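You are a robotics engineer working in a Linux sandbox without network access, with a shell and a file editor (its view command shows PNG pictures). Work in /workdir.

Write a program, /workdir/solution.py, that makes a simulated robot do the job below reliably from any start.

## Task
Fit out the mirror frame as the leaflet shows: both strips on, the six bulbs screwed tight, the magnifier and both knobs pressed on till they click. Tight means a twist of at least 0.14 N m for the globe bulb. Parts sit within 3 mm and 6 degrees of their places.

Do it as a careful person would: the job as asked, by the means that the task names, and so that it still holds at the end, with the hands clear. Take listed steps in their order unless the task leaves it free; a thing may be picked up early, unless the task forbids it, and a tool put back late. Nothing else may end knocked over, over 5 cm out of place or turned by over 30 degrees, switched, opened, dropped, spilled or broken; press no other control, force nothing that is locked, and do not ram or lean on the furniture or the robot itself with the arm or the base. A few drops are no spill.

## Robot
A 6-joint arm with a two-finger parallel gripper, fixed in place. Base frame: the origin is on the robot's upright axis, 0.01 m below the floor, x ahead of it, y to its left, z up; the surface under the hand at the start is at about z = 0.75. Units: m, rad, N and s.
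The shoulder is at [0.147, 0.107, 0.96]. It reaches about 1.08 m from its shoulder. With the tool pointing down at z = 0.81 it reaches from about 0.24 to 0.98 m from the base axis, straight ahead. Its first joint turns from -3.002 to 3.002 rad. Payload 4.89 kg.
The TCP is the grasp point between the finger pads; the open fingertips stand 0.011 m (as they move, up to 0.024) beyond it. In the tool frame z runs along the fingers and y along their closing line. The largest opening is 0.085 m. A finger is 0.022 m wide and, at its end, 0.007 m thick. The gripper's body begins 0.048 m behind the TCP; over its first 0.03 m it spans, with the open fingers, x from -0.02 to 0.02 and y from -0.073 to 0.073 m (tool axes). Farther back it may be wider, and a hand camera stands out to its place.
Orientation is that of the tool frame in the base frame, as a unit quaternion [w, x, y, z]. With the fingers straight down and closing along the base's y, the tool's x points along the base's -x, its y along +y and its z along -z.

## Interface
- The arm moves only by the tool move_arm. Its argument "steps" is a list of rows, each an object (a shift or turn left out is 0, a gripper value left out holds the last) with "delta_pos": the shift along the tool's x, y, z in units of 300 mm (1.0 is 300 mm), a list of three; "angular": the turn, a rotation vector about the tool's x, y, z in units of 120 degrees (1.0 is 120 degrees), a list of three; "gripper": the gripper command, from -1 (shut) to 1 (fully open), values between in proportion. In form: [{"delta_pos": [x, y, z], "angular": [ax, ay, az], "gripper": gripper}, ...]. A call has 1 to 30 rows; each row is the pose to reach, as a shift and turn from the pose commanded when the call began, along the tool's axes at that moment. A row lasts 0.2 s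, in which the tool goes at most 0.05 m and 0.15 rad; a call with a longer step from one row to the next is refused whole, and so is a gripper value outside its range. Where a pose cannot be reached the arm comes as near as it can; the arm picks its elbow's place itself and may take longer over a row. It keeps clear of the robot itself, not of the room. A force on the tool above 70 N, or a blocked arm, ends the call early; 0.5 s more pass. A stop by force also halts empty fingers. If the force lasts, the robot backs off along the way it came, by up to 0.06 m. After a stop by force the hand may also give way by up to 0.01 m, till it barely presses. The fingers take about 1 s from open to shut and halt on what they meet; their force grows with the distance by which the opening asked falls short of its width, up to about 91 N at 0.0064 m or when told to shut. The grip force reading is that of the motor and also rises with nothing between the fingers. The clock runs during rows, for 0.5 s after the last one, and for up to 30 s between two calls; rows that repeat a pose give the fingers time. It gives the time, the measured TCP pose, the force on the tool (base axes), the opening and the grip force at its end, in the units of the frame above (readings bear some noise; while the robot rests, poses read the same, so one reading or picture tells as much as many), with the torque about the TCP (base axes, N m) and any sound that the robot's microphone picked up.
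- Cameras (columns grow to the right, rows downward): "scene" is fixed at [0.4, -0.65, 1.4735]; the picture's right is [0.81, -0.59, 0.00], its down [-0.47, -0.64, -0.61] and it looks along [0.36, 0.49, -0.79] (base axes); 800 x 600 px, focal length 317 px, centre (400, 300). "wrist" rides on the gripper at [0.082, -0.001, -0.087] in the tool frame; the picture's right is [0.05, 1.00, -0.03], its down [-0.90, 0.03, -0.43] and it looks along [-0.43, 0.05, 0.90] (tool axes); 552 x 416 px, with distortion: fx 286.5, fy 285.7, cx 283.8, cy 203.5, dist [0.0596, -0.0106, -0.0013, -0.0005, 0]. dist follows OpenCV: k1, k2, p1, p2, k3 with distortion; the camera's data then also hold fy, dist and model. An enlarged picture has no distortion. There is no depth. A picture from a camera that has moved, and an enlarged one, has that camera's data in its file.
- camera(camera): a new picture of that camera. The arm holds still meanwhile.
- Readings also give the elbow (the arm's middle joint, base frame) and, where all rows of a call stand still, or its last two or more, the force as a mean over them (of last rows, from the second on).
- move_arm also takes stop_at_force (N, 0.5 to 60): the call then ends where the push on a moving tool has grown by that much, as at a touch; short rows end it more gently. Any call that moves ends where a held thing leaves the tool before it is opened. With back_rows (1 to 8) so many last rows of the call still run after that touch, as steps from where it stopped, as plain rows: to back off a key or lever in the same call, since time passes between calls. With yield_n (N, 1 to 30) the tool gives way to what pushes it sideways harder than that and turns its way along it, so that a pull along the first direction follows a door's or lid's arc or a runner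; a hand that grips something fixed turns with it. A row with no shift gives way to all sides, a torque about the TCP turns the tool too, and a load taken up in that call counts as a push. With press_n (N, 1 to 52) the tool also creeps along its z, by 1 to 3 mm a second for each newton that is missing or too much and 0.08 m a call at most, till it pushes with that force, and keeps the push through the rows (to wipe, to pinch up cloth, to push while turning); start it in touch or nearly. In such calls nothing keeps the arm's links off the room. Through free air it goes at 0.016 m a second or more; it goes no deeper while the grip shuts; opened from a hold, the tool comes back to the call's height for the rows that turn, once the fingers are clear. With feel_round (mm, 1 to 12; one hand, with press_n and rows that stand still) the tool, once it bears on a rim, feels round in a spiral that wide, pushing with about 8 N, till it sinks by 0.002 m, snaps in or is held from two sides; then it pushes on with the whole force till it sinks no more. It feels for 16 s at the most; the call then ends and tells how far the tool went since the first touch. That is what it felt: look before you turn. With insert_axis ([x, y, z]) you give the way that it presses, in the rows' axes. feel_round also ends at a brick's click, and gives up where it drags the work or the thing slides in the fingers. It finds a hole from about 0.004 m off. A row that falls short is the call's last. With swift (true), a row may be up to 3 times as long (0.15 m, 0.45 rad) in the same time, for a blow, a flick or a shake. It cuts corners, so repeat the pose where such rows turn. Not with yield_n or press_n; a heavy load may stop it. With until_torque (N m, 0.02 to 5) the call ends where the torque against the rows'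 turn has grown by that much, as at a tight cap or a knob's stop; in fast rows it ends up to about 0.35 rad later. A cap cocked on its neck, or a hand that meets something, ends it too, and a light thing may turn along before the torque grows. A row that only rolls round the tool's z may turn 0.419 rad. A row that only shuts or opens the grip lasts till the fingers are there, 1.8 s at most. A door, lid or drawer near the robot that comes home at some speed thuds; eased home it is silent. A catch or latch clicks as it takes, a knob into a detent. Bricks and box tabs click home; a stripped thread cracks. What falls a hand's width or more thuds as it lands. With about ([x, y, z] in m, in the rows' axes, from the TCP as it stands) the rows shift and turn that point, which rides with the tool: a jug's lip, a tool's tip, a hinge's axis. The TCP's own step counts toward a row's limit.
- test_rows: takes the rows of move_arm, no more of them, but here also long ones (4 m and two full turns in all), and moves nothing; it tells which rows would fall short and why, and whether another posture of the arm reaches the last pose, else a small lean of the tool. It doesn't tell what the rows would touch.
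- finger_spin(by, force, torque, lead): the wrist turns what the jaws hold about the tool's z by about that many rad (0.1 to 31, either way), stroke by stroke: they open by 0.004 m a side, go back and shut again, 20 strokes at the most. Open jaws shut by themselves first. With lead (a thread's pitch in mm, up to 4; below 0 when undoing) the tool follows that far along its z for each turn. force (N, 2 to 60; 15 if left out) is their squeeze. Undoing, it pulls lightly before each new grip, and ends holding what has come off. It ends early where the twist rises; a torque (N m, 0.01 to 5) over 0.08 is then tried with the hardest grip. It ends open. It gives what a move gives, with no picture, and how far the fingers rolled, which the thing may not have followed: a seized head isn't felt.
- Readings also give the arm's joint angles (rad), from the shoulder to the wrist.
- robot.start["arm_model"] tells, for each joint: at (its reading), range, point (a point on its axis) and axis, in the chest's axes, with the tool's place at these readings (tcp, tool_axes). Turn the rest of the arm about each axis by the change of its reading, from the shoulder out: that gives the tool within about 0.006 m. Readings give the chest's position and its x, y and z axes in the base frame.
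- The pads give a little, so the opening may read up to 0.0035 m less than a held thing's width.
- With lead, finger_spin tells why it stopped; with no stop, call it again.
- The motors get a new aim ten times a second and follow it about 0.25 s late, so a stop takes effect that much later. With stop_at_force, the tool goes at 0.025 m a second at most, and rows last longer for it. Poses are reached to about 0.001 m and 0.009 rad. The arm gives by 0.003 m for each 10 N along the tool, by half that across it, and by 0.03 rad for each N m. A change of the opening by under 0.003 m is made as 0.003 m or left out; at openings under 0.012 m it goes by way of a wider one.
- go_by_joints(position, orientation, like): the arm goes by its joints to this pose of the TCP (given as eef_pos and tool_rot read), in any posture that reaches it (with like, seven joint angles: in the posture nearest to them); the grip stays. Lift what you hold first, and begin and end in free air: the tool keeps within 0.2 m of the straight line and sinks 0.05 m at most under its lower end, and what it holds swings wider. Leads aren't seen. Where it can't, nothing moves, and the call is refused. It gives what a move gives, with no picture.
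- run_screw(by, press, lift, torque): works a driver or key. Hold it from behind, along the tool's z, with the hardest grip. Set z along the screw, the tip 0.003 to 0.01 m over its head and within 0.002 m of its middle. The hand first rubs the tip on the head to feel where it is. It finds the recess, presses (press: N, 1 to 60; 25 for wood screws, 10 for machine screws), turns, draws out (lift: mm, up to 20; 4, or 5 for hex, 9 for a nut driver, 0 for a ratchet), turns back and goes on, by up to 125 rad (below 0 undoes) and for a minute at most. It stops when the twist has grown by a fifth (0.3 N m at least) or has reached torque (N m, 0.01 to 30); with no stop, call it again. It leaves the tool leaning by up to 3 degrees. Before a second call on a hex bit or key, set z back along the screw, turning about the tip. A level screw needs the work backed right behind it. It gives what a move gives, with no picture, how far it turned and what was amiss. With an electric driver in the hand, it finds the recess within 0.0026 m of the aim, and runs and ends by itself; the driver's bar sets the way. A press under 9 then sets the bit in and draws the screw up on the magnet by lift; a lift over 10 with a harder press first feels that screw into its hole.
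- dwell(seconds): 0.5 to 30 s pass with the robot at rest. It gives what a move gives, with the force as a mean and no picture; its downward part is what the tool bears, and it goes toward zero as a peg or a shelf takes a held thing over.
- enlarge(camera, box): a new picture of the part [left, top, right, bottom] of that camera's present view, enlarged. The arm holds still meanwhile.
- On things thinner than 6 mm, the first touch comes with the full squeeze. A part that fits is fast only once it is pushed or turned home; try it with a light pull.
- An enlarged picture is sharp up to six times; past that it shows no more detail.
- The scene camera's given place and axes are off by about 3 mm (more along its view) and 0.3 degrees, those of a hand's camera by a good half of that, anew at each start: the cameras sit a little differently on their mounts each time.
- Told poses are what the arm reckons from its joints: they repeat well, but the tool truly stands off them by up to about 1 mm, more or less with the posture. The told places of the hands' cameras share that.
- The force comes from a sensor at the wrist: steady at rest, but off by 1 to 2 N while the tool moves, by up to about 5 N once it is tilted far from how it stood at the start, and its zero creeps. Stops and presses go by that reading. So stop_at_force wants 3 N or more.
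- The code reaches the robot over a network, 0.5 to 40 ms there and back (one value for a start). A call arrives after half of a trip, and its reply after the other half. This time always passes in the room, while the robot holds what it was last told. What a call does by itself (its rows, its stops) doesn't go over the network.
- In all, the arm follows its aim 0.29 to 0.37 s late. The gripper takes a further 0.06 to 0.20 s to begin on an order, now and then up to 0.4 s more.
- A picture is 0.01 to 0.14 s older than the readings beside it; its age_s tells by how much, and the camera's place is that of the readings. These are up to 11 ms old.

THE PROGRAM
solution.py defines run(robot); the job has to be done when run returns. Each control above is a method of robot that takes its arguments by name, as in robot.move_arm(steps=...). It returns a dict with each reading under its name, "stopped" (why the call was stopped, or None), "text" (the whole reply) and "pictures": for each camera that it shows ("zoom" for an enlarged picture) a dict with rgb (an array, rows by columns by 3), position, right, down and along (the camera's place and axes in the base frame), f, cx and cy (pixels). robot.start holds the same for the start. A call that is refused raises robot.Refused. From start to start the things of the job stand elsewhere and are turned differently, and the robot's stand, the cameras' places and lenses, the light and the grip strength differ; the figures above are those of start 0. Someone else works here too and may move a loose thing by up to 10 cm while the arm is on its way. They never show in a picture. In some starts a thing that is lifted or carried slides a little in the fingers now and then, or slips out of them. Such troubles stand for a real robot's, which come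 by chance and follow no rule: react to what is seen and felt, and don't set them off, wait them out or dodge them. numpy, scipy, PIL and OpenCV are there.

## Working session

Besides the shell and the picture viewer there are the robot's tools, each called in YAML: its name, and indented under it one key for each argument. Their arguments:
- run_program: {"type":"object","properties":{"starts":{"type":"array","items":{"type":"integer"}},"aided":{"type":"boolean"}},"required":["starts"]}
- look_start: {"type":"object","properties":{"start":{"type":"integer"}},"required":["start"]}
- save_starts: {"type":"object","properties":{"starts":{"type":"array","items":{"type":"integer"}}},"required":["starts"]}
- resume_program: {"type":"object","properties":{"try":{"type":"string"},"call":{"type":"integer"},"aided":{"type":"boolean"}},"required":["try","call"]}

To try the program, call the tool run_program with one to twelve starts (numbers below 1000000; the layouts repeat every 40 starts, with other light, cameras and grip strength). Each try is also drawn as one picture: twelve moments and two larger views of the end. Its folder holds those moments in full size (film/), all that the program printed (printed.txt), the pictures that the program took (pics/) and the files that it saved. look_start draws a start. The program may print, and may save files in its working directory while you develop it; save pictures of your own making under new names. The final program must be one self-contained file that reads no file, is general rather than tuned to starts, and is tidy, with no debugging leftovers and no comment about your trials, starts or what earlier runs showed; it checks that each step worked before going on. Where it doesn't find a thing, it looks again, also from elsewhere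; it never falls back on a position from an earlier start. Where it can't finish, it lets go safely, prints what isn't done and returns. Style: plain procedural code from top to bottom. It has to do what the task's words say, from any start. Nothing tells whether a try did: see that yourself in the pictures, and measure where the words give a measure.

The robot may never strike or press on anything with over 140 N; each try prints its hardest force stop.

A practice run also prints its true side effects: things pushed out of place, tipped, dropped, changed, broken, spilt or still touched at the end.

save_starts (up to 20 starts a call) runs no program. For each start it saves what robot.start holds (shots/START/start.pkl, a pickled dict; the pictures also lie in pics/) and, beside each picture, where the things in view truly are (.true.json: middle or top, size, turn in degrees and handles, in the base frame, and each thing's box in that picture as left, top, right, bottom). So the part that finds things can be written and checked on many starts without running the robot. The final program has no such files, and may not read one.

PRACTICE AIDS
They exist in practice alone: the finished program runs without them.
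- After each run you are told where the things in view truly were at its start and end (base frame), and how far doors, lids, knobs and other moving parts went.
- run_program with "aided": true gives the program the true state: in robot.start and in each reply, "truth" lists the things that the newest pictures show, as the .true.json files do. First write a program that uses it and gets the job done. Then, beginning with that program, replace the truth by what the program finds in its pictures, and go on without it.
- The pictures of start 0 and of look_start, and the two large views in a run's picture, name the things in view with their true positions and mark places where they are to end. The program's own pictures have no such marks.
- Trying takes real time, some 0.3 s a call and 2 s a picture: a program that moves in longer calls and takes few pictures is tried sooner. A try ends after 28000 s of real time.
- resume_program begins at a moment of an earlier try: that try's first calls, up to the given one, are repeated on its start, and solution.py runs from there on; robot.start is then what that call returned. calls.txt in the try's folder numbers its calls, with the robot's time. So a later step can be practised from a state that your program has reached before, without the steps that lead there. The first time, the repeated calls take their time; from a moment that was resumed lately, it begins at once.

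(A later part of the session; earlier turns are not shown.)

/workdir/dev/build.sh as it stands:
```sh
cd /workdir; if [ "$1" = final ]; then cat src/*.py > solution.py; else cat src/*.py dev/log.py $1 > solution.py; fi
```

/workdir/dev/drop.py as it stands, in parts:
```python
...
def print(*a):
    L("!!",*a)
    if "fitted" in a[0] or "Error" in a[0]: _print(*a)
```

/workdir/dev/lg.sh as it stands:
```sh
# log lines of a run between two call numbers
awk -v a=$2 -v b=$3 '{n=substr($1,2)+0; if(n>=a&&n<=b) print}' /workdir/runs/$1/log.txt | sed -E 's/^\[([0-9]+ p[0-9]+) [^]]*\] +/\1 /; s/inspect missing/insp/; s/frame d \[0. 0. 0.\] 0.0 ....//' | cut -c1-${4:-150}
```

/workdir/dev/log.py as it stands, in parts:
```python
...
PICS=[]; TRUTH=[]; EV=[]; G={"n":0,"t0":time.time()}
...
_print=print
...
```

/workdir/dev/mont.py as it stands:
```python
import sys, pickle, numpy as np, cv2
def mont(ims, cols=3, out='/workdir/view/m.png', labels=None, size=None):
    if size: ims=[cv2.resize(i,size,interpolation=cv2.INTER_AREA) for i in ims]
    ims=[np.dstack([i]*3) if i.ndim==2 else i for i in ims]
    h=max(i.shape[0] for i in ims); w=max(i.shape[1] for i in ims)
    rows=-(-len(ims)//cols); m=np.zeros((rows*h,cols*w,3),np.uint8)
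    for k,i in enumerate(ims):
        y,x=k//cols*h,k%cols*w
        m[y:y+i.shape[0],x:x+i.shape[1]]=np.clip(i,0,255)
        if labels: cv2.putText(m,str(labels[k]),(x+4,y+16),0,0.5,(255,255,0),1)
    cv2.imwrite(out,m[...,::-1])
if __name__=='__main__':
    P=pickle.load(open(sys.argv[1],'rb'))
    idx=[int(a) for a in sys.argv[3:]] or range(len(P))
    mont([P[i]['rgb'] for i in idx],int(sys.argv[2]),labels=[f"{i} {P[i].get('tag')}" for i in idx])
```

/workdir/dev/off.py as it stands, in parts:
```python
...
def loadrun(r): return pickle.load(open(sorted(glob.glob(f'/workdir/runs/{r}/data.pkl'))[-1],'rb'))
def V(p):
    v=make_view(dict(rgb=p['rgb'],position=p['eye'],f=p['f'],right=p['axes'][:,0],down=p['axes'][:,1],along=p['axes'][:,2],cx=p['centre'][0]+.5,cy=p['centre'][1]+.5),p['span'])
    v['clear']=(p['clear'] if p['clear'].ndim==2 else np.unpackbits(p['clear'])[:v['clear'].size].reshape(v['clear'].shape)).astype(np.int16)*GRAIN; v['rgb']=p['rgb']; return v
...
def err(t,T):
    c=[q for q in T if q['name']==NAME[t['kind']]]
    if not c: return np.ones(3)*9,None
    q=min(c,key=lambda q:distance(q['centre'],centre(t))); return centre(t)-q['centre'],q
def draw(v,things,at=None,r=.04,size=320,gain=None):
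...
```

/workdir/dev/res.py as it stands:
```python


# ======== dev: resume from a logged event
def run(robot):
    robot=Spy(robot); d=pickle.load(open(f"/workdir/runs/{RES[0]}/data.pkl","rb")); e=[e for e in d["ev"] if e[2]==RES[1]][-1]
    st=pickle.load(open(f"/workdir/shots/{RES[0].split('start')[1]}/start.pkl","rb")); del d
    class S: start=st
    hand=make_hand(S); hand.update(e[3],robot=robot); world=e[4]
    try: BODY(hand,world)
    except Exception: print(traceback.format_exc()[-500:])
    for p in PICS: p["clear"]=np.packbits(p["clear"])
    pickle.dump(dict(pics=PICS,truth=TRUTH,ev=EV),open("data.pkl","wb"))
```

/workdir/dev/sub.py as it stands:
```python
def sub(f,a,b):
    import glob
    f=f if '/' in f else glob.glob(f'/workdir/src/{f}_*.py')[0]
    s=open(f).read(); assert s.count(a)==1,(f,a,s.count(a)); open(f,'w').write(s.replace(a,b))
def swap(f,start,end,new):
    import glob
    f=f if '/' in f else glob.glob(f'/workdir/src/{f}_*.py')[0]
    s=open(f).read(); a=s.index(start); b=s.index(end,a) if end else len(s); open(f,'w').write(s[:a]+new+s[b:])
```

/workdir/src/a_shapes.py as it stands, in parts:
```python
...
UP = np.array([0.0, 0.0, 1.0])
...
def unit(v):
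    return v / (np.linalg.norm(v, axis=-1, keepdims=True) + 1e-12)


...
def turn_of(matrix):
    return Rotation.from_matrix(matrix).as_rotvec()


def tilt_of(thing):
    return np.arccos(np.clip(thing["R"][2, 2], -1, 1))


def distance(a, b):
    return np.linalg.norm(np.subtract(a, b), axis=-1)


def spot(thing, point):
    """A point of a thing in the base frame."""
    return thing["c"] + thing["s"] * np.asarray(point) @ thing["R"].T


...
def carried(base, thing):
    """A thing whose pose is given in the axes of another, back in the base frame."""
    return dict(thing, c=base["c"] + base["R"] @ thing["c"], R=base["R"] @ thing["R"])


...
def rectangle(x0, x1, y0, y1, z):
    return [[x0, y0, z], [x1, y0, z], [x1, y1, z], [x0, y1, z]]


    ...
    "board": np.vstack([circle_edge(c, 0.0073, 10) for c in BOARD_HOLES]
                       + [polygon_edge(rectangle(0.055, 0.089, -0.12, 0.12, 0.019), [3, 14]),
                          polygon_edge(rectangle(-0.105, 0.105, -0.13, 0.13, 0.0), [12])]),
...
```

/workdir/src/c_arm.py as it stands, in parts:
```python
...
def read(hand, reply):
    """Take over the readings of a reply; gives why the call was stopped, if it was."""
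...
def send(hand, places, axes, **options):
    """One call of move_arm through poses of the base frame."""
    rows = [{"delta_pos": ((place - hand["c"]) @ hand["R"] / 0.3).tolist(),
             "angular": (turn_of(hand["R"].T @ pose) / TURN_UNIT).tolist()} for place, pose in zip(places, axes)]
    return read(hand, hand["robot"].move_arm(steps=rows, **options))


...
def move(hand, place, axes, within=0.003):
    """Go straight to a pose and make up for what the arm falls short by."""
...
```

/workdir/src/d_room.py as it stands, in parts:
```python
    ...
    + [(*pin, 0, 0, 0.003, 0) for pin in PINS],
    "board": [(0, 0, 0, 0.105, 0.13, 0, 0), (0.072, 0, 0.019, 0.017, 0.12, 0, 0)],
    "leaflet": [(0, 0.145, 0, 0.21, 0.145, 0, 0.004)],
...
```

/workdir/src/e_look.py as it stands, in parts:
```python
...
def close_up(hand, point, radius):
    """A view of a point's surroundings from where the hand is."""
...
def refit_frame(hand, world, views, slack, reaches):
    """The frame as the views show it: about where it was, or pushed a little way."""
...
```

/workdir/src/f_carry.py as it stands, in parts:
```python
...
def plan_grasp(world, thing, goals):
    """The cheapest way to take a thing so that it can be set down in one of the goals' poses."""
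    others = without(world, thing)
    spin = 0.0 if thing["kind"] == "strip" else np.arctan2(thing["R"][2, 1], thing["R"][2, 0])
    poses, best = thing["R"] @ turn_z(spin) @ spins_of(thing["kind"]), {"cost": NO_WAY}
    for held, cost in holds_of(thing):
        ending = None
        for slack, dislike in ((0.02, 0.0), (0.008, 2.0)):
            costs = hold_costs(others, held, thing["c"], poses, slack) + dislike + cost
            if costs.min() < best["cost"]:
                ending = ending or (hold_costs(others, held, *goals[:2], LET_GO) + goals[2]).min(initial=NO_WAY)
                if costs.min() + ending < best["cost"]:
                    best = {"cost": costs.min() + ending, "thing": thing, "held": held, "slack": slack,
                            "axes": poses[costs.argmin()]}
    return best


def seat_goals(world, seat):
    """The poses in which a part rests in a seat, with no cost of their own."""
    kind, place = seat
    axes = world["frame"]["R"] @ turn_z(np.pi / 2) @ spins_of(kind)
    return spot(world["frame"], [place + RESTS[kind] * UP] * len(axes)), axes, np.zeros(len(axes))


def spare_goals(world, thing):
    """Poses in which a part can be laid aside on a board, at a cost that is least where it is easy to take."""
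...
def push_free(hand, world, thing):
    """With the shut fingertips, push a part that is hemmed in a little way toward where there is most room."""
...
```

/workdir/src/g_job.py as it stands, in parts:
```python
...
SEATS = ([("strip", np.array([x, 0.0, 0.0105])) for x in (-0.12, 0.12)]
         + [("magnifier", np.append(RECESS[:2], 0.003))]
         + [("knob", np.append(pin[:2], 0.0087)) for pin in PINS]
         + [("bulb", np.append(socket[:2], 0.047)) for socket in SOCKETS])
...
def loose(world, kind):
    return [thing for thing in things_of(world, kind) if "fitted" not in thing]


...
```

```bash
cd /workdir && export OMP_NUM_THREADS=1 OPENBLAS_NUM_THREADS=1 && cat > /tmp/p.py <<'E'
exec(open('dev/sub.py').read())
sub('a','rectangle(0.055, 0.089,','rectangle(0.052, 0.092,')
sub('d','(0.072, 0, 0.019, 0.017, 0.12','(0.072, 0, 0.019, 0.02, 0.12')
sub('f','(0.008, 2.0))','(0.008, 2.0 - world["setbacks"] % 4))')
E
python3 /tmp/p.py; cat > dev/k1.py <<'E'
exec(open('dev/off.py').read())
ims=[]; grip=lambda *a:0; move=lambda *a:0
def travel(h,w,p,a): h['c']=p
def touch(h,p,*a): h['c']=p; print('  ',p-t['c'])
for r,call in (('021_start1',832),('021_start8',955)):
    d=loadrun(r)
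    e=[e for e in d['ev'] if e[2]==call and e[0]=='pick'][0]; w=e[4]; t=min(loose(w,'bulb'),key=lambda t:distance(t['c'],e[5][0]['thing']['c'])); w['setbacks']=0
    seat=[x for x in d['ev'] if x[0]=='fit_part' and x[2]<call][-1][5][0]
    for g in(seat_goals(w,seat),spare_goals(w,t)):
        p=plan_grasp(w,t,g); print(p['cost'],p.get('slack'),p.get('held',{}).get('c'))
    print(t['R'][:,2]); push_free({},w,t)
    x=[x for x in d['ev'] if x[0]=='refit_frame' and x[2]>call][0]; p=d['pics'][e[1]+1]; b=carried(p['hand'],x[3]['held']); print('held err',err(b,p['truth'])[0])
    ims.append(draw(V(p),[b],b['c'],.05,300))
    del d
mont(ims,2)
E
python3 dev/k1.py; sh dev/lg.sh 021_start8 0 2000 | grep "held d" | cut -d' ' -f5- | tr '\n' ' '
```

```text
5.828360225909322 0.008 [0.    0.    0.007]
8.87826309690619 0.008 [0.    0.    0.007]
[-0.942  0.069  0.329]
   [-0.03  0.03  0.02]
   [ 0.009 -0.009  0.02 ]
held err [0.001 0.001 0.001]
1000.0 None None
1000.0 None None
[-0.777  0.586  0.229]
   [-0.042 -0.011  0.02 ]
   [0.011 0.003 0.02 ]
held err [-0.001  0.     0.001]
[ 0.1  0.1 -0.2] [-0. -0.  0.] 0.76 [-0.6 -0.1  0.3] [-0.  -0.2 -0.1] 0.75 [-0.1  0.4 -0.2] [ 0.1 -0.3  0. ] 0.80 [-0.3  0.3  0.1] [-0.1 -0.2 -0. ] 0.81 [0.1 0.4 0.1] [ 0.   0.8 -0. ] 0.81 [-0.2  0.3  0.2] [ 0.2 -0.  -0. ] 0.73 [0.2 0.4 0.8] [-0.8 -0.   0. ] 0.70 [-2.9 -0.1  4.4] [ 0.4  1.2 -0. ] 0.60 [0.6 0.4 1. ] [ 0.4 -0.  -0. ] 0.67 [0. 0. 1.] [-0.5 -0.   0. ] 0.73 [0.6 0.2 5.6] [-0.   0.2 -0. ] 0.76 
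```

View /workdir/view/m.png

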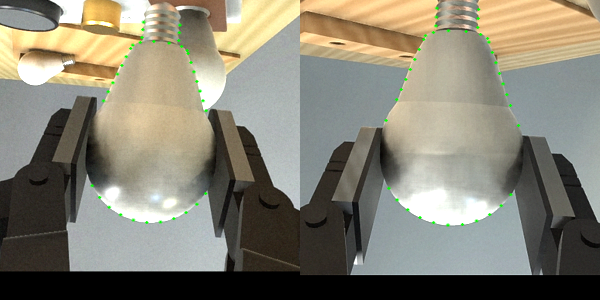

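```bash
cd /workdir && cat > dev/tw.sh <<'E'
# last twist of each bulb, and sounds
for d in /workdir/runs/$1_*; do echo -n "${d##*start}: "; grep -B1 "== fitted bulb" $d/log.txt | grep stroke | awk '{printf "%s(%s) ",$NF,$6}'; grep heard $d/log.txt | sed 's/.*heard//' | sort | uniq -c | tr -s ' \n' ' '; echo; done
E
sh dev/tw.sh 021; sh dev/build.sh
```

```text
1: 55(2.06) 34(2.34) 32(1.71) 57(1.17) 51(1.81) 51(2.05)  3 snap 
16: 41(-0.16) 52(2.36) 46(3.68) 40(1.53) 52(2.61) 30(2.59)  3 snap 
17: 83(-0.29) 53(0.77) 53(2.74) 36(1.44) 52(2.34) 31(1.40)  3 snap 
2: 50(0.05) 51(1.84) 47(2.49) 52(1.10) 54(2.76) 64(3.48)  3 snap 
8: 34(1.98) 31(1.70) 32(0.19) 40(0.46) 26(0.44) 35(0.70)  3 snap 
9: 45(1.37) 34(1.91) 36(3.36) 33(1.40) 38(3.01) 48(2.64)  3 snap 
```

run_program:
  starts: [8,11,12,14,18,19]
  aided: true

```text
start 8: the program ran to its end; ended at 1955 s after 1510 calls; force stops 0; side effects: glam bulb2 on the floor; picture: runs/022_start8/film.png
truly, at the start (base frame, m): mirror frame middle [0.664, 0.239, 0.76], turned 3.0 degrees; socket strip middle [0.657, 0.454, 0.752], turned 84.0 degrees; socket strip middle [0.665, 0.005, 0.752], turned -86.0 degrees; globe bulb middle [0.618, 0.664, 0.761], turned 16.0 degrees; globe bulb middle [0.619, 0.528, 0.765], turned -155.0 degrees; globe bulb middle [0.748, 0.6, 0.789], turned -10.0 degrees; dimmer knob middle [0.54, 0.528, 0.756], turned 146.0 degrees; globe bulb middle [0.529, -0.107, 0.763], turned -115.0 degrees; globe bulb middle [0.541, -0.245, 0.759], turned -107.0 degrees; globe bulb middle [0.855, -0.166, 0.759], turned 70.0 degrees; dimmer knob middle [0.525, -0.006, 0.756], turned 162.0 degrees; magnifier middle [0.705, -0.065, 0.756], turned 109.0 degrees; bulb board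 middle [0.655, 0.536, 0.754], turned -97.0 degrees
truly, at the end (base frame, m): mirror frame middle [0.665, 0.242, 0.76], turned 2.0 degrees; socket strip middle [0.792, 0.247, 0.774], turned 2.0 degrees; socket strip middle [0.539, 0.236, 0.774], turned -177.0 degrees; globe bulb middle [0.792, 0.247, 0.801], turned -11.0 degrees; globe bulb middle [0.539, 0.237, 0.801], turned 140.0 degrees; globe bulb middle [0.509, 0.315, 0.019], turned -59.0 degrees; dimmer knob middle [0.732, 0.152, 0.777], turned -134.0 degrees; globe bulb middle [0.795, 0.165, 0.801], turned 131.0 degrees; globe bulb middle [0.543, 0.154, 0.801], turned 125.0 degrees; globe bulb middle [0.536, 0.319, 0.801], turned 155.0 degrees; dimmer knob middle [0.606, 0.147, 0.777], turned -147.0 degrees; magnifier middle [0.669, 0.149, 0.771], turned 158.0 degrees; bulb board middle [0.665, -0.057, 0.754], turned -83.0 degrees; mirror leaflet middle [0.994, 0.23, 0.873], turned -88.0 degrees
306 Setback: the bulb does not sit in its seat.
1060 Setback: no bulb was found.
1124 Setback: no bulb was found.
1188 Setback: no bulb was found.
1252 Setback: no bulb was found.
1316 Setback: no bulb was found.
1380 Setback: no bulb was found.
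1444 Setback: no bulb was found.
1508 Setback: no bulb was found.
1510 Not fitted: bulb.
real 3444s

start 11: the program ran to its end; ended at 1429 s after 982 calls; force stops 0; side effects: none; picture: runs/022_start11/film.png
truly, at the start (base frame, m): mirror frame middle [0.587, 0.027, 0.756], turned -107.0 degrees; socket strip middle [0.593, 0.252, 0.749], turned 78.0 degrees; socket strip middle [0.525, -0.186, 0.749], turned 63.0 degrees; globe bulb middle [0.554, 0.479, 0.755], turned 96.0 degrees; globe bulb middle [0.565, 0.337, 0.761], turned 146.0 degrees; globe bulb middle [0.668, 0.321, 0.765], turned -159.0 degrees; dimmer knob middle [0.437, 0.256, 0.747], turned 110.0 degrees; globe bulb middle [0.382, -0.329, 0.757], turned 1.0 degrees; globe bulb middle [0.457, -0.387, 0.755], turned -104.0 degrees; globe bulb middle [0.532, -0.343, 0.782], turned -53.0 degrees; dimmer knob middle [0.425, -0.241, 0.752], turned 40.0 degrees; magnifier middle [0.535, -0.264, 0.752], turned -81.0 degrees; bulb board middle [0.494, -0.248, 0.751], turned -117.0 degrees; mirror leaflet middle [0.892, -0.061, 0.871], turned -102.0 degrees
truly, at the end (base frame, m): mirror frame middle [0.588, 0.032, 0.756], turned -107.0 degrees; socket strip middle [0.622, 0.141, 0.768], turned 73.0 degrees; socket strip middle [0.554, -0.078, 0.768], turned 73.0 degrees; globe bulb middle [0.693, 0.119, 0.794], turned -65.0 degrees; globe bulb middle [0.624, -0.099, 0.794], turned 110.0 degrees; globe bulb middle [0.554, -0.077, 0.794], turned 155.0 degrees; dimmer knob middle [0.491, 0.002, 0.772], turned 28.0 degrees; globe bulb middle [0.483, -0.055, 0.794], turned 140.0 degrees; globe bulb middle [0.622, 0.141, 0.794], turned 108.0 degrees; globe bulb middle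 [0.551, 0.163, 0.794], turned 60.0 degrees; dimmer knob middle [0.525, 0.111, 0.772], turned -99.0 degrees; magnifier middle [0.508, 0.057, 0.766], turned 100.0 degrees; mirror leaflet middle [0.892, -0.061, 0.871], turned -102.0 degrees; bulb board middle [0.494, -0.248, 0.751], turned -117.0 degrees
982 The mirror is fitted out.
real 2857s

start 12: the program ran to its end; ended at 1305 s after 887 calls; force stops 0; side effects: none; picture: runs/022_start12/film.png
truly, at the start (base frame, m): mirror frame middle [0.754, 0.055, 0.748], turned -91.0 degrees; socket strip middle [0.726, 0.309, 0.741], turned 78.0 degrees; socket strip middle [0.682, -0.16, 0.741], turned 73.0 degrees; globe bulb middle [0.74, 0.396, 0.752], turned 33.0 degrees; globe bulb middle [0.605, 0.457, 0.751], turned 39.0 degrees; globe bulb middle [0.812, 0.436, 0.774], turned -44.0 degrees; dimmer knob middle [0.681, 0.245, 0.739], turned 171.0 degrees; globe bulb middle [0.512, -0.237, 0.747], turned -150.0 degrees; globe bulb middle [0.609, -0.34, 0.755], turned -125.0 degrees; globe bulb middle [0.856, -0.302, 0.747], turned -6.0 degrees; dimmer knob middle [0.521, -0.288, 0.739], turned 6.0 degrees; magnifier middle [0.635, -0.206, 0.744], turned -2.0 degrees; bulb board middle [0.723, 0.386, 0.742], turned -102.0 degrees
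truly, at the end (base frame, m): mirror frame middle [0.754, 0.053, 0.748], turned -90.0 degrees; socket strip middle [0.755, 0.167, 0.76], turned 90.0 degrees; socket strip middle [0.754, -0.062, 0.76], turned 89.0 degrees; globe bulb middle [0.755, 0.167, 0.785], turned -5.0 degrees; globe bulb middle [0.754, -0.061, 0.785], turned 5.0 degrees; globe bulb middle [0.681, 0.167, 0.785], turned 128.0 degrees; dimmer knob middle [0.671, 0.11, 0.764], turned 71.0 degrees; globe bulb middle [0.829, 0.167, 0.785], turned 22.0 degrees; globe bulb middle [0.828, -0.062, 0.785], turned 68.0 degrees; globe bulb middle [0.679, -0.061, 0.785], turned -120.0 degrees; dimmer knob middle [0.67, -0.004, 0.764], turned 91.0 degrees; magnifier middle [0.671, 0.053, 0.758], turned -115.0 degrees; mirror leaflet middle [1.027, 0.037, 0.863], turned -107.0 degrees; bulb board middle [0.666, -0.229, 0.742], turned -93.0 degrees
887 The mirror is fitted out.
real 2555s

start 14: the program ran to its end; ended at 1427 s after 957 calls; force stops 0; side effects: none; picture: runs/022_start14/film.png
truly, at the start (base frame, m): mirror frame middle [0.63, 0.288, 0.755], turned 176.0 degrees; socket strip middle [0.608, 0.488, 0.748], turned 87.0 degrees; socket strip middle [0.621, 0.046, 0.748], turned 98.0 degrees; globe bulb middle [0.433, 0.687, 0.754], turned -1.0 degrees; globe bulb middle [0.6, 0.581, 0.76], turned -12.0 degrees; globe bulb middle [0.676, 0.649, 0.784], turned 108.0 degrees; dimmer knob middle [0.504, 0.699, 0.748], turned 65.0 degrees; globe bulb middle [0.489, -0.056, 0.758], turned -71.0 degrees; globe bulb middle [0.683, -0.135, 0.782], turned 50.0 degrees; globe bulb middle [0.81, -0.05, 0.754], turned -12.0 degrees; dimmer knob middle [0.601, -0.008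, 0.751], turned 63.0 degrees; magnifier middle [0.668, -0.046, 0.751], turned 121.0 degrees; bulb board middle [0.632, -0.031, 0.749], turned -82.0 degrees
truly, at the end (base frame, m): mirror frame middle [0.635, 0.291, 0.755], turned 175.0 degrees; socket strip middle [0.506, 0.302, 0.769], turned -5.0 degrees; socket strip middle [0.763, 0.281, 0.769], turned -5.0 degrees; globe bulb middle [0.506, 0.302, 0.798], turned 79.0 degrees; globe bulb middle [0.513, 0.386, 0.798], turned 139.0 degrees; globe bulb middle [0.763, 0.281, 0.798], turned 57.0 degrees; dimmer knob middle [0.707, 0.38, 0.773], turned -13.0 degrees; globe bulb middle [0.499, 0.219, 0.798], turned -55.0 degrees; globe bulb middle [0.77, 0.364, 0.798], turned 54.0 degrees; globe bulb middle [0.756, 0.197, 0.798], turned 168.0 degrees; dimmer knob middle [0.578, 0.391, 0.773], turned -48.0 degrees; magnifier middle [0.643, 0.386, 0.766], turned 13.0 degrees; bulb board middle [0.632, -0.031, 0.749], turned -82.0 degrees
215 Setback: the fingers missed the knob.
957 The mirror is fitted out.
real 2711s

start 18: the program ran to its end; ended at 1462 s after 1018 calls; force stops 0; side effects: none; picture: runs/022_start18/film.png
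truly, at the start (base frame, m): mirror frame middle [0.701, 0.17, 0.76], turned -162.0 degrees; socket strip middle [0.711, 0.401, 0.753], turned 101.0 degrees; socket strip middle [0.678, -0.094, 0.753], turned 74.0 degrees; globe bulb middle [0.588, 0.556, 0.761], turned -156.0 degrees; globe bulb middle [0.695, 0.486, 0.765], turned 42.0 degrees; globe bulb middle [0.751, 0.555, 0.787], turned -173.0 degrees; dimmer knob middle [0.52, 0.49, 0.751], turned -61.0 degrees; globe bulb middle [0.538, -0.232, 0.759], turned 125.0 degrees; globe bulb middle [0.692, -0.254, 0.767], turned -59.0 degrees; globe bulb middle [0.816, -0.165, 0.763], turned -140.0 degrees; dimmer knob middle [0.539, -0.126, 0.751], turned -152.0 degrees; magnifier middle [0.68, -0.167, 0.756], turned 168.0 degrees
truly, at the end (base frame, m): mirror frame middle [0.7, 0.17, 0.76], turned -163.0 degrees; socket strip middle [0.588, 0.135, 0.773], turned 17.0 degrees; socket strip middle [0.811, 0.205, 0.773], turned -163.0 degrees; globe bulb middle [0.834, 0.133, 0.798], turned -15.0 degrees; globe bulb middle [0.566, 0.208, 0.798], turned -119.0 degrees; globe bulb middle [0.789, 0.277, 0.798], turned 104.0 degrees; dimmer knob middle [0.73, 0.269, 0.776], turned -116.0 degrees; globe bulb middle [0.811, 0.205, 0.798], turned 17.0 degrees; globe bulb middle [0.611, 0.063, 0.798], turned 60.0 degrees; globe bulb middle [0.589, 0.135, 0.798], turned 57.0 degrees; dimmer knob middle [0.619, 0.234, 0.776], turned 27.0 degrees; magnifier middle [0.674, 0.252, 0.77], turned -90.0 degrees; bulb board middle [0.682, -0.142, 0.754], turned -90.0 degrees
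1018 The mirror is fitted out.
real 2854s

start 19: the program ran to its end; ended at 1471 s after 1012 calls; force stops 0; side effects: none; picture: runs/022_start19/film.png
truly, at the start (base frame, m): mirror frame middle [0.715, 0.075, 0.751], turned 102.0 degrees; socket strip middle [0.735, 0.294, 0.744], turned 99.0 degrees; socket strip middle [0.635, -0.137, 0.744], turned -80.0 degrees; globe bulb middle [0.579, 0.48, 0.749], turned 170.0 degrees; globe bulb middle [0.636, 0.37, 0.755], turned -163.0 degrees; globe bulb middle [0.786, 0.438, 0.776], turned -1.0 degrees; dimmer knob middle [0.736, 0.373, 0.747], turned 137.0 degrees; globe bulb middle [0.572, -0.286, 0.776], turned 99.0 degrees; globe bulb middle [0.635, -0.323, 0.751], turned 2.0 degrees; globe bulb middle [0.724, -0.352, 0.749], turned -108.0 degrees; dimmer knob middle [0.526, -0.226, 0.747], turned -1.0 degrees; magnifier middle [0.627, -0.199, 0.747], turned -146.0 degrees
truly, at the end (base frame, m): mirror frame middle [0.715, 0.074, 0.751], turned 102.0 degrees; socket strip middle [0.737, -0.036, 0.762], turned 102.0 degrees; socket strip middle [0.692, 0.183, 0.762], turned -78.0 degrees; globe bulb middle [0.763, 0.198, 0.787], turned 87.0 degrees; globe bulb middle [0.692, 0.183, 0.787], turned -18.0 degrees; globe bulb middle [0.737, -0.036, 0.787], turned -94.0 degrees; dimmer knob middle [0.783, 0.145, 0.766], turned -31.0 degrees; globe bulb middle [0.809, -0.021, 0.787], turned -69.0 degrees; globe bulb middle [0.621, 0.168, 0.787], turned -3.0 degrees; globe bulb middle [0.666, -0.051, 0.787], turned 103.0 degrees; dimmer knob middle [0.806, 0.036, 0.766], turned 14.0 degrees; magnifier middle [0.795, 0.09, 0.76], turned -30.0 degrees; bulb board middle [0.724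, 0.36, 0.745], turned -81.0 degrees
1012 The mirror is fitted out.
real 2894s
```

```bash
cd /workdir && export OMP_NUM_THREADS=1 OPENBLAS_NUM_THREADS=1; sh dev/tw.sh 022; sh dev/lg.sh 022_start8 275 312 150; cat > dev/k1.py <<'E'
exec(open('dev/off.py').read())
d=loadrun('022_start8'); ims=[]
for x in d['ev']:
    if x[0]=='refit_frame' and 280<x[2]<303 and x[3]['held']:
        p=d['pics'][x[1]-2]; b=carried(p['hand'],x[3]['held']); b0=carried(p['hand'],p['hand']['held']); e,q=err(b,p['truth'])
        print(x[2],'held err (tool axes)',e@p['hand']['R'],'tilt est',np.degrees(tilt_of(b)),q)
        ims+=[draw(V(p),[b],b['c'],.06,400),draw(V(p),[b0],b['c'],.06,400)]
        ims.append(cv2.resize(draw(V(d['pics'][x[1]]),[]),(400,300)))
mont(ims,3)
E
python3 dev/k1.py
```

```text
11: 40(1.38) 49(1.91) 60(2.48) 35(0.82) 45(1.13) 35(1.23)  3 snap 
12: 46(0.05) 35(1.65) 30(2.17) 31(2.22) 33(1.23) 48(2.86)  3 snap 
14: 55(2.49) 56(3.17) 35(3.22) 57(2.04) 39(1.61) 68(2.70)  3 snap 
18: 54(0.02) 54(-0.08) 52(0.98) 48(0.68) 53(1.22) 53(2.06)  3 snap 
19: 41(2.06) 37(1.97) 31(2.18) 32(2.14) 40(1.63) 48(0.11)  3 snap 
8: 33(0.51) 39(1.47) 32(0.92) 35(0.85) 33(1.28)  3 snap 1 thud, thud 
281 p114 insp 0  bu(0.748,0.601,0.8048 t0 0.85)[-0.1  0.2 -0.4]
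281 p114 pick bu(0.748,0.601,0.8048 t0 0.85) cost 0.2 slack 0.02 lean 11 slant 11 [0.  0.  5.7]
286 p115 touch left [-0.3  0.  -0.2] F [0.1, 0.5, 0.8] 
288 p115 picked w -1.3 F 17.5
291 p116 held d [-2.5  0.3  7.2] [-0.7 -0.5 -0. ] 0.45
292 p117 frame d [-0.  -0.5  0. ] 1.2 0.84
296 p117 touch left [-0.3 -0.1 10. ] F [0.4, -0.3, 0.7] STOP
297 p117 heard thud, thud
298 p117 inserted lean 11
306 p120 insp 1 frame d [-0.2 -0.1  0.3] 1.3 0.91
306 p120 !! Setback: the bulb does not sit in its seat.
292 held err (tool axes) [-0.002  0.     0.002] tilt est 1.00466609258872 {'name': 'globe bulb', 'centre': [0.541, 0.151, 0.839], 'size': [0.047, 0.047, 0.079], 'yaw': 123.0, 'tilt': 2, 'foot_top_z': [0.798, 0.879]}
```

View /workdir/view/m.png

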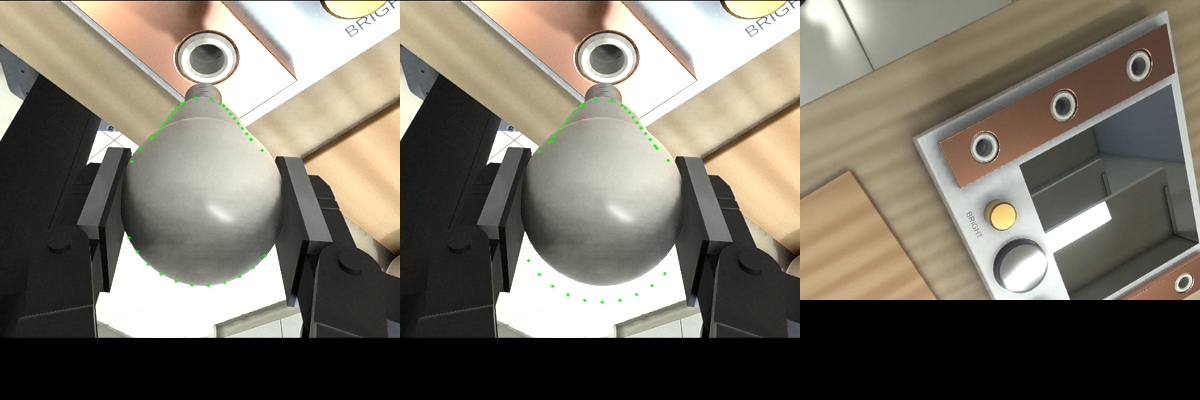

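```bash
cd /workdir && cat dev/res.py > dev/x4.py; cat >> dev/x4.py <<'E'
RES=("022_start8",292)
def snap(hand,tag=""):
    b=carried(hand,hand["held"]); v=close_up(hand,spot(b,-.03*UP),.06); G["k"]=G.get("k",0)+1
    cv2.imwrite(f"w{G['k']}.png",v["rgb"][...,::-1])
    q=min([q for q in G["truth"] if "globe" in q["name"]],key=lambda q:distance(q["centre"],b["c"]))
    _print(tag,(q["centre"]-spot(G["world"]["frame"],SEATS[5][1]-.015*UP))*1000,q["tilt"],hand["c"]*1000,hand["width"],G.get("r",{}).get("ft_force"))
def BODY(hand,world):
    G["world"]=world; read(hand,hand["robot"].start); snap(hand)
    _print(hand["robot"].start["text"][:400])
E
sh dev/build.sh dev/x4.py
```

```text
(no output)
```

resume_program:
  try: "022_start8"
  call: 296
  aided: true

```text
start 8: the program ran to its end; ended at 474 s after 1 calls; force stops 0; side effects: glam bulb2 is still touched; picture: runs/023_start8/film.png
truly, at the start (base frame, m): mirror frame middle [0.664, 0.239, 0.76], turned 3.0 degrees; socket strip middle [0.657, 0.454, 0.752], turned 84.0 degrees; socket strip middle [0.665, 0.005, 0.752], turned -86.0 degrees; globe bulb middle [0.618, 0.664, 0.761], turned 16.0 degrees; globe bulb middle [0.619, 0.528, 0.765], turned -155.0 degrees; globe bulb middle [0.748, 0.6, 0.789], turned -10.0 degrees; dimmer knob middle [0.54, 0.528, 0.756], turned 146.0 degrees; globe bulb middle [0.529, -0.107, 0.763], turned -115.0 degrees; globe bulb middle [0.541, -0.245, 0.759], turned -107.0 degrees; globe bulb middle [0.855, -0.166, 0.759], turned 70.0 degrees; dimmer knob middle [0.525, -0.006, 0.756], turned 162.0 degrees; magnifier middle [0.705, -0.065, 0.756], turned 109.0 degrees; bulb board middle [0.655, 0.536, 0.754], turned -97.0 degrees
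truly, at the end (base frame, m): mirror frame middle [0.665, 0.239, 0.76], turned 3.0 degrees; socket strip middle [0.791, 0.245, 0.774], turned 3.0 degrees; socket strip middle [0.538, 0.233, 0.774], turned -177.0 degrees; globe bulb middle [0.618, 0.664, 0.761], turned 16.0 degrees; globe bulb middle [0.619, 0.528, 0.765], turned -155.0 degrees; globe bulb middle [0.544, 0.152, 0.814], turned 123.0 degrees; dimmer knob middle [0.732, 0.15, 0.777], turned -133.0 degrees; globe bulb middle [0.529, -0.107, 0.763], turned -115.0 degrees; globe bulb middle [0.541, -0.245, 0.759], turned -107.0 degrees; dimmer knob middle [0.606, 0.143, 0.777], turned -146.0 degrees; magnifier middle [0.669, 0.147, 0.771], turned 158.0 degrees; bulb board middle [0.665, -0.057, 0.754], turned -83.0 degrees; bulb board middle [0.655, 0.536, 0.754], turned -97.0 degrees; mirror leaflet middle [0.994, 0.23, 0.873], turned -88.0 degrees
 [ 1.2  0.4 12.9] 2 [545.4 154.7 840.7] 0.0451 None
t: 474.0
eef_pos: [0.5454, 0.1547, 0.8407]
tool_rot: [0.047, 0.909, 0.404, -0.087]
ft_force: [0.4, -0.3, 0.7]
ft_torque: [0.04, 0.05, 0.03]
gripper_width: 0.0451
gripper_force: 17.4
joint angles: [0.112, 0.353, 0.0, 1.969, 2.182, 1.712, 2.428]
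elbow: [0.2049, 0.023, 1.3591]
joints allow a turn about the tool's z of: [0.524, -5.411]
chest position: [-0.0001, 0.0, 0.9601]
chest axes: [[1.0, 0.0, 0.0
```

View /workdir/runs/023_start8/w1.png

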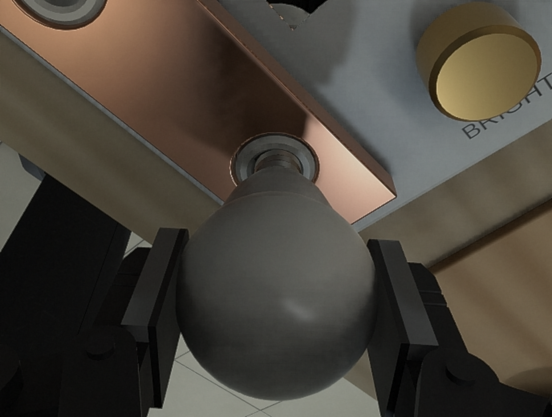

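```bash
cd /workdir && cat dev/res.py > dev/x4.py; cat >> dev/x4.py <<'E'
RES=("022_start8",292)
def true(hand):
    b=carried(hand,hand["held"]); close_up(hand,spot(b,-.03*UP),.06); PICS.pop()
    q=min([q for q in G["truth"] if "globe" in q["name"]],key=lambda q:distance(q["centre"],b["c"]))
    return q["centre"]-spot(G["world"]["frame"],SEATS[5][1]-.015*UP),q["tilt"]
def BODY(hand,world):
    G["world"]=world; read(hand,hand["robot"].start); A=hand["R"]; top=hand["c"]+.012*UP
    still=lambda n,**k: send(hand,[hand["c"]]*n,[hand["R"]]*n,**k)
    def wig():
        a=np.linspace(0,4*np.pi,17); r=.0015*np.minimum(1,np.minimum(a,4*np.pi-a)/1.5)
        send(hand,hand["c"]+np.stack([r*np.cos(a),r*np.sin(a),0*a],1),[hand["R"]]*17,press_n=5)
    S=dict(press=lambda:still(8,press_n=6),yld=lambda:still(10,press_n=6,yield_n=1.5),feel=lambda:still(3,press_n=8,feel_round=4,insert_axis=(-UP@hand["R"]).tolist()),wig=wig)
    ex=unit(A[:,0]*[1,1,0]); ey=np.cross(UP,ex); M=np.array([ex,ey,UP])
    for off in((0,0),(2,0),(-2,0),(0,2),(3.5,0)):
      for name in S:
        move(hand,top,A,.0004); d,t0=true(hand); home=hand["c"]-d
        p=home+(off[0]*ex+off[1]*ey)/1000; move(hand,p+.022*UP,A,.0004); touch(hand,p+.002*UP,7,.001); z1=hand["c"]-home
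        S[name](); F=M@G["r"]["ft_force"]; z2=hand["c"]-home; rot=np.degrees(np.linalg.norm(turn_of(A.T@hand["R"]))); d,t=true(hand)
        _print(off,name,f"t0 {t0} stop {z1[2]*1000:.1f}",M@z2*1000,"F",F,f"rot {rot:.1f} true",M@d*1000,t)
        move(hand,hand["c"]+.016*UP,hand["R"]); top=home+.026*UP
E
sh dev/build.sh dev/x4.py
```

```text
(no output)
```

resume_program:
  try: "022_start8"
  call: 296
  aided: true

```text
start 8: the program ran to its end; ended at 787 s after 209 calls; force stops 0; side effects: glam bulb2 is still touched; picture: runs/024_start8/film.png
truly, at the start (base frame, m): mirror frame middle [0.664, 0.239, 0.76], turned 3.0 degrees; socket strip middle [0.657, 0.454, 0.752], turned 84.0 degrees; socket strip middle [0.665, 0.005, 0.752], turned -86.0 degrees; globe bulb middle [0.618, 0.664, 0.761], turned 16.0 degrees; globe bulb middle [0.619, 0.528, 0.765], turned -155.0 degrees; globe bulb middle [0.748, 0.6, 0.789], turned -10.0 degrees; dimmer knob middle [0.54, 0.528, 0.756], turned 146.0 degrees; globe bulb middle [0.529, -0.107, 0.763], turned -115.0 degrees; globe bulb middle [0.541, -0.245, 0.759], turned -107.0 degrees; globe bulb middle [0.855, -0.166, 0.759], turned 70.0 degrees; dimmer knob middle [0.525, -0.006, 0.756], turned 162.0 degrees; magnifier middle [0.705, -0.065, 0.756], turned 109.0 degrees; bulb board middle [0.655, 0.536, 0.754], turned -97.0 degrees
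truly, at the end (base frame, m): mirror frame middle [0.658, 0.236, 0.76], turned 2.0 degrees; socket strip middle [0.784, 0.24, 0.774], turned 2.0 degrees; socket strip middle [0.532, 0.232, 0.774], turned -178.0 degrees; globe bulb middle [0.618, 0.664, 0.761], turned 16.0 degrees; globe bulb middle [0.619, 0.528, 0.765], turned -155.0 degrees; globe bulb middle [0.544, 0.154, 0.833], turned 123.0 degrees; dimmer knob middle [0.724, 0.145, 0.777], turned -134.0 degrees; globe bulb middle [0.529, -0.107, 0.763], turned -115.0 degrees; globe bulb middle [0.541, -0.245, 0.759], turned -107.0 degrees; dimmer knob middle [0.598, 0.141, 0.777], turned -147.0 degrees; magnifier middle [0.661, 0.143, 0.771], turned 157.0 degrees; bulb board middle [0.665, -0.057, 0.754], turned -83.0 degrees; bulb board middle [0.655, 0.536, 0.754], turned -97.0 degrees; mirror leaflet middle [0.994, 0.23, 0.873], turned -88.0 degrees
(0, 0) press t0 2 stop 13.0 [ 0.2 -0.3 10.6] F [-0.2  0.4  5.3] rot 0.2 true [0.4 0.1 9.9] 4
(0, 0) yld t0 3 stop 9.7 [ 0.4 -0.1  9.7] F [ 1.  -1.7  7. ] rot 0.2 true [0.4 0.1 8.9] 0
(0, 0) feel t0 0 stop 14.8 [-1.9 -2.4  8.3] F [ 6.4 -3.2  5. ] rot 0.5 true [-2.5 -2.5  8.9] 0
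(0, 0) wig t0 1 stop 17.7 [-1.9  0.2 13.8] F [-2.6  0.5  6.2] rot 0.4 true [-3.1 -0.4 13.9] 3
(2, 0) press t0 4 stop 16.5 [ 0.7  0.8 16.1] F [-1.8 -0.1  6. ] rot 0.2 true [ 0.4  0.1 16.9] 3
(2, 0) yld t0 3 stop 17.4 [ 1.7 -0.2 17.4] F [ 0.8 -0.4  5.6] rot 0.7 true [ 1.8  0.1 17.9] 3
(2, 0) feel t0 3 stop 18.0 [-2.2  1.1  8.3] F [ 0.6 -0.3  0.9] rot 1.9 true [-5.2  1.8  8.9] 0
(2, 0) wig t0 1 stop 18.4 [ 1.7 -0.1 18.3] F [-1.2 -0.9  6. ] rot 0.4 true [ 1.8  0.1 17.9] 1
(-2, 0) press t0 1 stop 17.9 [-2.  -0.7 17.9] F [-0.  -0.4  5.8] rot 0.3 true [-2.5 -1.1 17.9] 1
(-2, 0) yld t0 1 stop 17.6 [-1.9 -0.9 17.6] F [0.5 0.  5.9] rot 0.3 true [-1.7 -0.5 17.9] 1
(-2, 0) feel t0 1 stop 16.8 [-3.9  3.   8.4] F [ 0.3 -0.3  0.9] rot 1.6 true [-5.8  2.6  8.9] 0
(-2, 0) wig t0 1 stop 18.3 [-2.9  0.7 16. ] F [-1.8  2.8  5.9] rot 0.5 true [-3.8  0.3 15.9] 2
(0, 2) press t0 2 stop 17.3 [-1.1  2.  16.8] F [-1.5  0.2  5.5] rot 0.2 true [-1.6  2.4 16.9] 2
(0, 2) yld t0 2 stop 18.0 [-0.1  1.7 18. ] F [-0.2 -0.6  6.1] rot 0.0 true [-0.3  0.9 17.9] 2
(0, 2) feel t0 2 stop 18.4 [-4.1  4.   9.7] F [ 0.5 -1.2  0.9] rot 3.1 true [-5.8  4.   9.9] 4
(0, 2) wig t0 0 stop 17.7 [-1.8  2.2 13.7] F [-1.6  1.   5.7] rot 0.4 true [-3.   2.4 13.9] 3
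(3.5, 0) press t0 3 stop 17.7 [ 3.8 -0.  17.7] F [ 0.2 -0.6  6.2] rot 0.2 true [ 3.2 -0.  17.9] 3
(3.5, 0) yld t0 3 stop 17.6 [ 3.9 -0.1 17.5] F [ 0.5 -0.4  6.1] rot 0.2 true [ 4.7 -0.1 17.9] 3
(3.5, 0) feel t0 3 stop 18.1 [ 2.7  0.  15.3] F [-0.2 -3.1  7.7] rot 2.6 true [ 3.2 -0.  17.9] 2
(3.5, 0) wig t0 2 stop 17.3 [ 3.2 -0.1 17.1] F [-0.8 -1.1  5.9] rot 0.3 true [ 2.5 -0.7 17.9] 2
```

```bash
cd /workdir && python3 - <<'E'
s=open('dev/x4.py').read()
s=s.replace(''',feel=lambda:still(3,press_n=8,feel_round=4,insert_axis=(-UP@hand["R"]).tolist())''','')
s=s.replace('((0,0),(2,0),(-2,0),(0,2),(3.5,0))','((0,0),(1.2,0),(-1.2,0),(0,1.2),(2,0),(-2,0),(0,-2))')
s=s.replace('''move(hand,top,A,.0004); d,t0''','''move(hand,top,A,.0004); world["frame"]=refit_frame(hand,world,[close_up(hand,hand["c"]-.03*UP,.2)],[0.003, 0.003, 0.0003, 1e-5, 1e-5, 0.01],(0.003, 0.002, 0.001, 0.001)); PICS.pop(); d,t0''')
open('dev/x4.py','w').write(s)
E
sh dev/build.sh dev/x4.py
```

```text
(no output)
```

resume_program:
  try: "022_start8"
  call: 296
  aided: true

```text
start 8: the program ran to its end; ended at 785 s after 235 calls; force stops 0; side effects: glam bulb2 is still touched; picture: runs/025_start8/film.png
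truly, at the start (base frame, m): mirror frame middle [0.664, 0.239, 0.76], turned 3.0 degrees; socket strip middle [0.657, 0.454, 0.752], turned 84.0 degrees; socket strip middle [0.665, 0.005, 0.752], turned -86.0 degrees; globe bulb middle [0.618, 0.664, 0.761], turned 16.0 degrees; globe bulb middle [0.619, 0.528, 0.765], turned -155.0 degrees; globe bulb middle [0.748, 0.6, 0.789], turned -10.0 degrees; dimmer knob middle [0.54, 0.528, 0.756], turned 146.0 degrees; globe bulb middle [0.529, -0.107, 0.763], turned -115.0 degrees; globe bulb middle [0.541, -0.245, 0.759], turned -107.0 degrees; globe bulb middle [0.855, -0.166, 0.759], turned 70.0 degrees; dimmer knob middle [0.525, -0.006, 0.756], turned 162.0 degrees; magnifier middle [0.705, -0.065, 0.756], turned 109.0 degrees; bulb board middle [0.655, 0.536, 0.754], turned -97.0 degrees
truly, at the end (base frame, m): mirror frame middle [0.621, 0.224, 0.76], turned 0.0 degrees; socket strip middle [0.747, 0.224, 0.774], turned 0.0 degrees; socket strip middle [0.495, 0.225, 0.774], turned 180.0 degrees; globe bulb middle [0.618, 0.664, 0.761], turned 16.0 degrees; globe bulb middle [0.619, 0.528, 0.765], turned -155.0 degrees; globe bulb middle [0.497, 0.142, 0.824], turned 123.0 degrees; dimmer knob middle [0.684, 0.131, 0.777], turned -136.0 degrees; globe bulb middle [0.529, -0.107, 0.763], turned -115.0 degrees; globe bulb middle [0.541, -0.245, 0.759], turned -107.0 degrees; dimmer knob middle [0.558, 0.132, 0.777], turned -149.0 degrees; magnifier middle [0.621, 0.131, 0.771], turned 155.0 degrees; bulb board middle [0.665, -0.057, 0.754], turned -83.0 degrees
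(0, 0) press t0 2 stop 8.7 [-0.   0.8  8.6] F [-0.4  3.   6.5] rot 0.3 true [0.1 1.3 8.8] 0
(0, 0) yld t0 1 stop 8.8 [-0.2  0.2  8.8] F [1.9 0.8 7.8] rot 0.2 true [-0.8 -0.1  8.9] 0
(0, 0) wig t0 1 stop 8.9 [ 0.  -0.2  8.9] F [-0.9  0.5  6. ] rot 0.1 true [ 0.5 -0.2  8.9] 0
(1.2, 0) press t0 1 stop 9.2 [0.7 0.2 9.2] F [-0.6  0.1  6.2] rot 0.2 true [0.7 0.5 8.9] 0
(1.2, 0) yld t0 1 stop 8.6 [ 0.8 -0.   8.6] F [2.3 0.6 5.6] rot 0.3 true [-0.3 -0.1  8.9] 0
(1.2, 0) wig t0 1 stop 9.2 [0.8 0.  9.2] F [-0.7  0.3  5.9] rot 0.1 true [ 1.  -0.5  8.9] 0
(-1.2, 0) press t0 1 stop 9.1 [-1.  -0.3  9.1] F [2.4 0.7 5.4] rot 0.2 true [-0.2 -0.1  8.9] 0
(-1.2, 0) yld t0 1 stop 8.3 [-1.4  0.5  8.3] F [2.3 0.9 5.5] rot 0.3 true [-1.3 -0.7  8.9] 0
(-1.2, 0) wig t0 1 stop 8.7 [-1.2 -0.5  8.6] F [2.8 0.2 5.4] rot 0.3 true [-1.1 -0.9  8.9] 0
(0, 1.2) press t0 1 stop 8.1 [-0.   0.9  8.1] F [2.3 0.6 5.5] rot 0.2 true [-0.2  0.   9. ] 0
(0, 1.2) yld t0 1 stop 9.0 [0.2 1.4 9. ] F [2.5 0.5 5.1] rot 0.3 true [1. 1. 9.] 0
(0, 1.2) wig t0 1 stop 8.5 [-0.2  1.   8.6] F [-0.4  0.2  3.7] rot 0.3 true [-0.4  0.6  8.9] 0
(2, 0) press t0 1 stop 12.2 [ 1.3 -0.   8.4] F [-0.9  1.1  6.6] rot 0.1 true [0.5 0.2 9. ] 0
(2, 0) yld t0 1 stop 12.7 [0.1 0.4 8.6] F [-0.6  0.2  6.3] rot 0.5 true [ 0.5 -0.2  8.9] 0
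(2, 0) wig t0 1 stop 9.7 [1.1 0.5 8.6] F [-0.6  0.1  6. ] rot 0.0 true [0.6 0.2 8.9] 0
(-2, 0) press t0 1 stop 8.6 [-1.3 -0.7  8.6] F [2.6 0.7 5.4] rot 0.3 true [-1.  -0.4  8.9] 0
(-2, 0) yld t0 1 stop 8.6 [-1.6 -0.3  8.6] F [2.2 1.  5.5] rot 0.1 true [-1.5 -0.2  8.9] 0
(-2, 0) wig t0 1 stop 8.9 [-2.1  0.   8.9] F [ 0.6 -0.3  3.5] rot 0.3 true [-1.5 -0.1  9. ] 0
(0, -2) press t0 1 stop 12.9 [-0.1 -2.  12.8] F [-0.7  3.4  6.4] rot 0.6 true [ 0.2 -1.7 13. ] 1
(0, -2) yld t0 1 stop 9.3 [-0.4 -2.1  9.3] F [1.6 0.8 5.3] rot 0.6 true [-0.7 -2.   9. ] 0
(0, -2) wig t0 1 stop 9.3 [-0.1 -1.7  9.2] F [-0.4  0.4  5.9] rot 0.3 true [ 0.1 -2.2  9. ] 0
```

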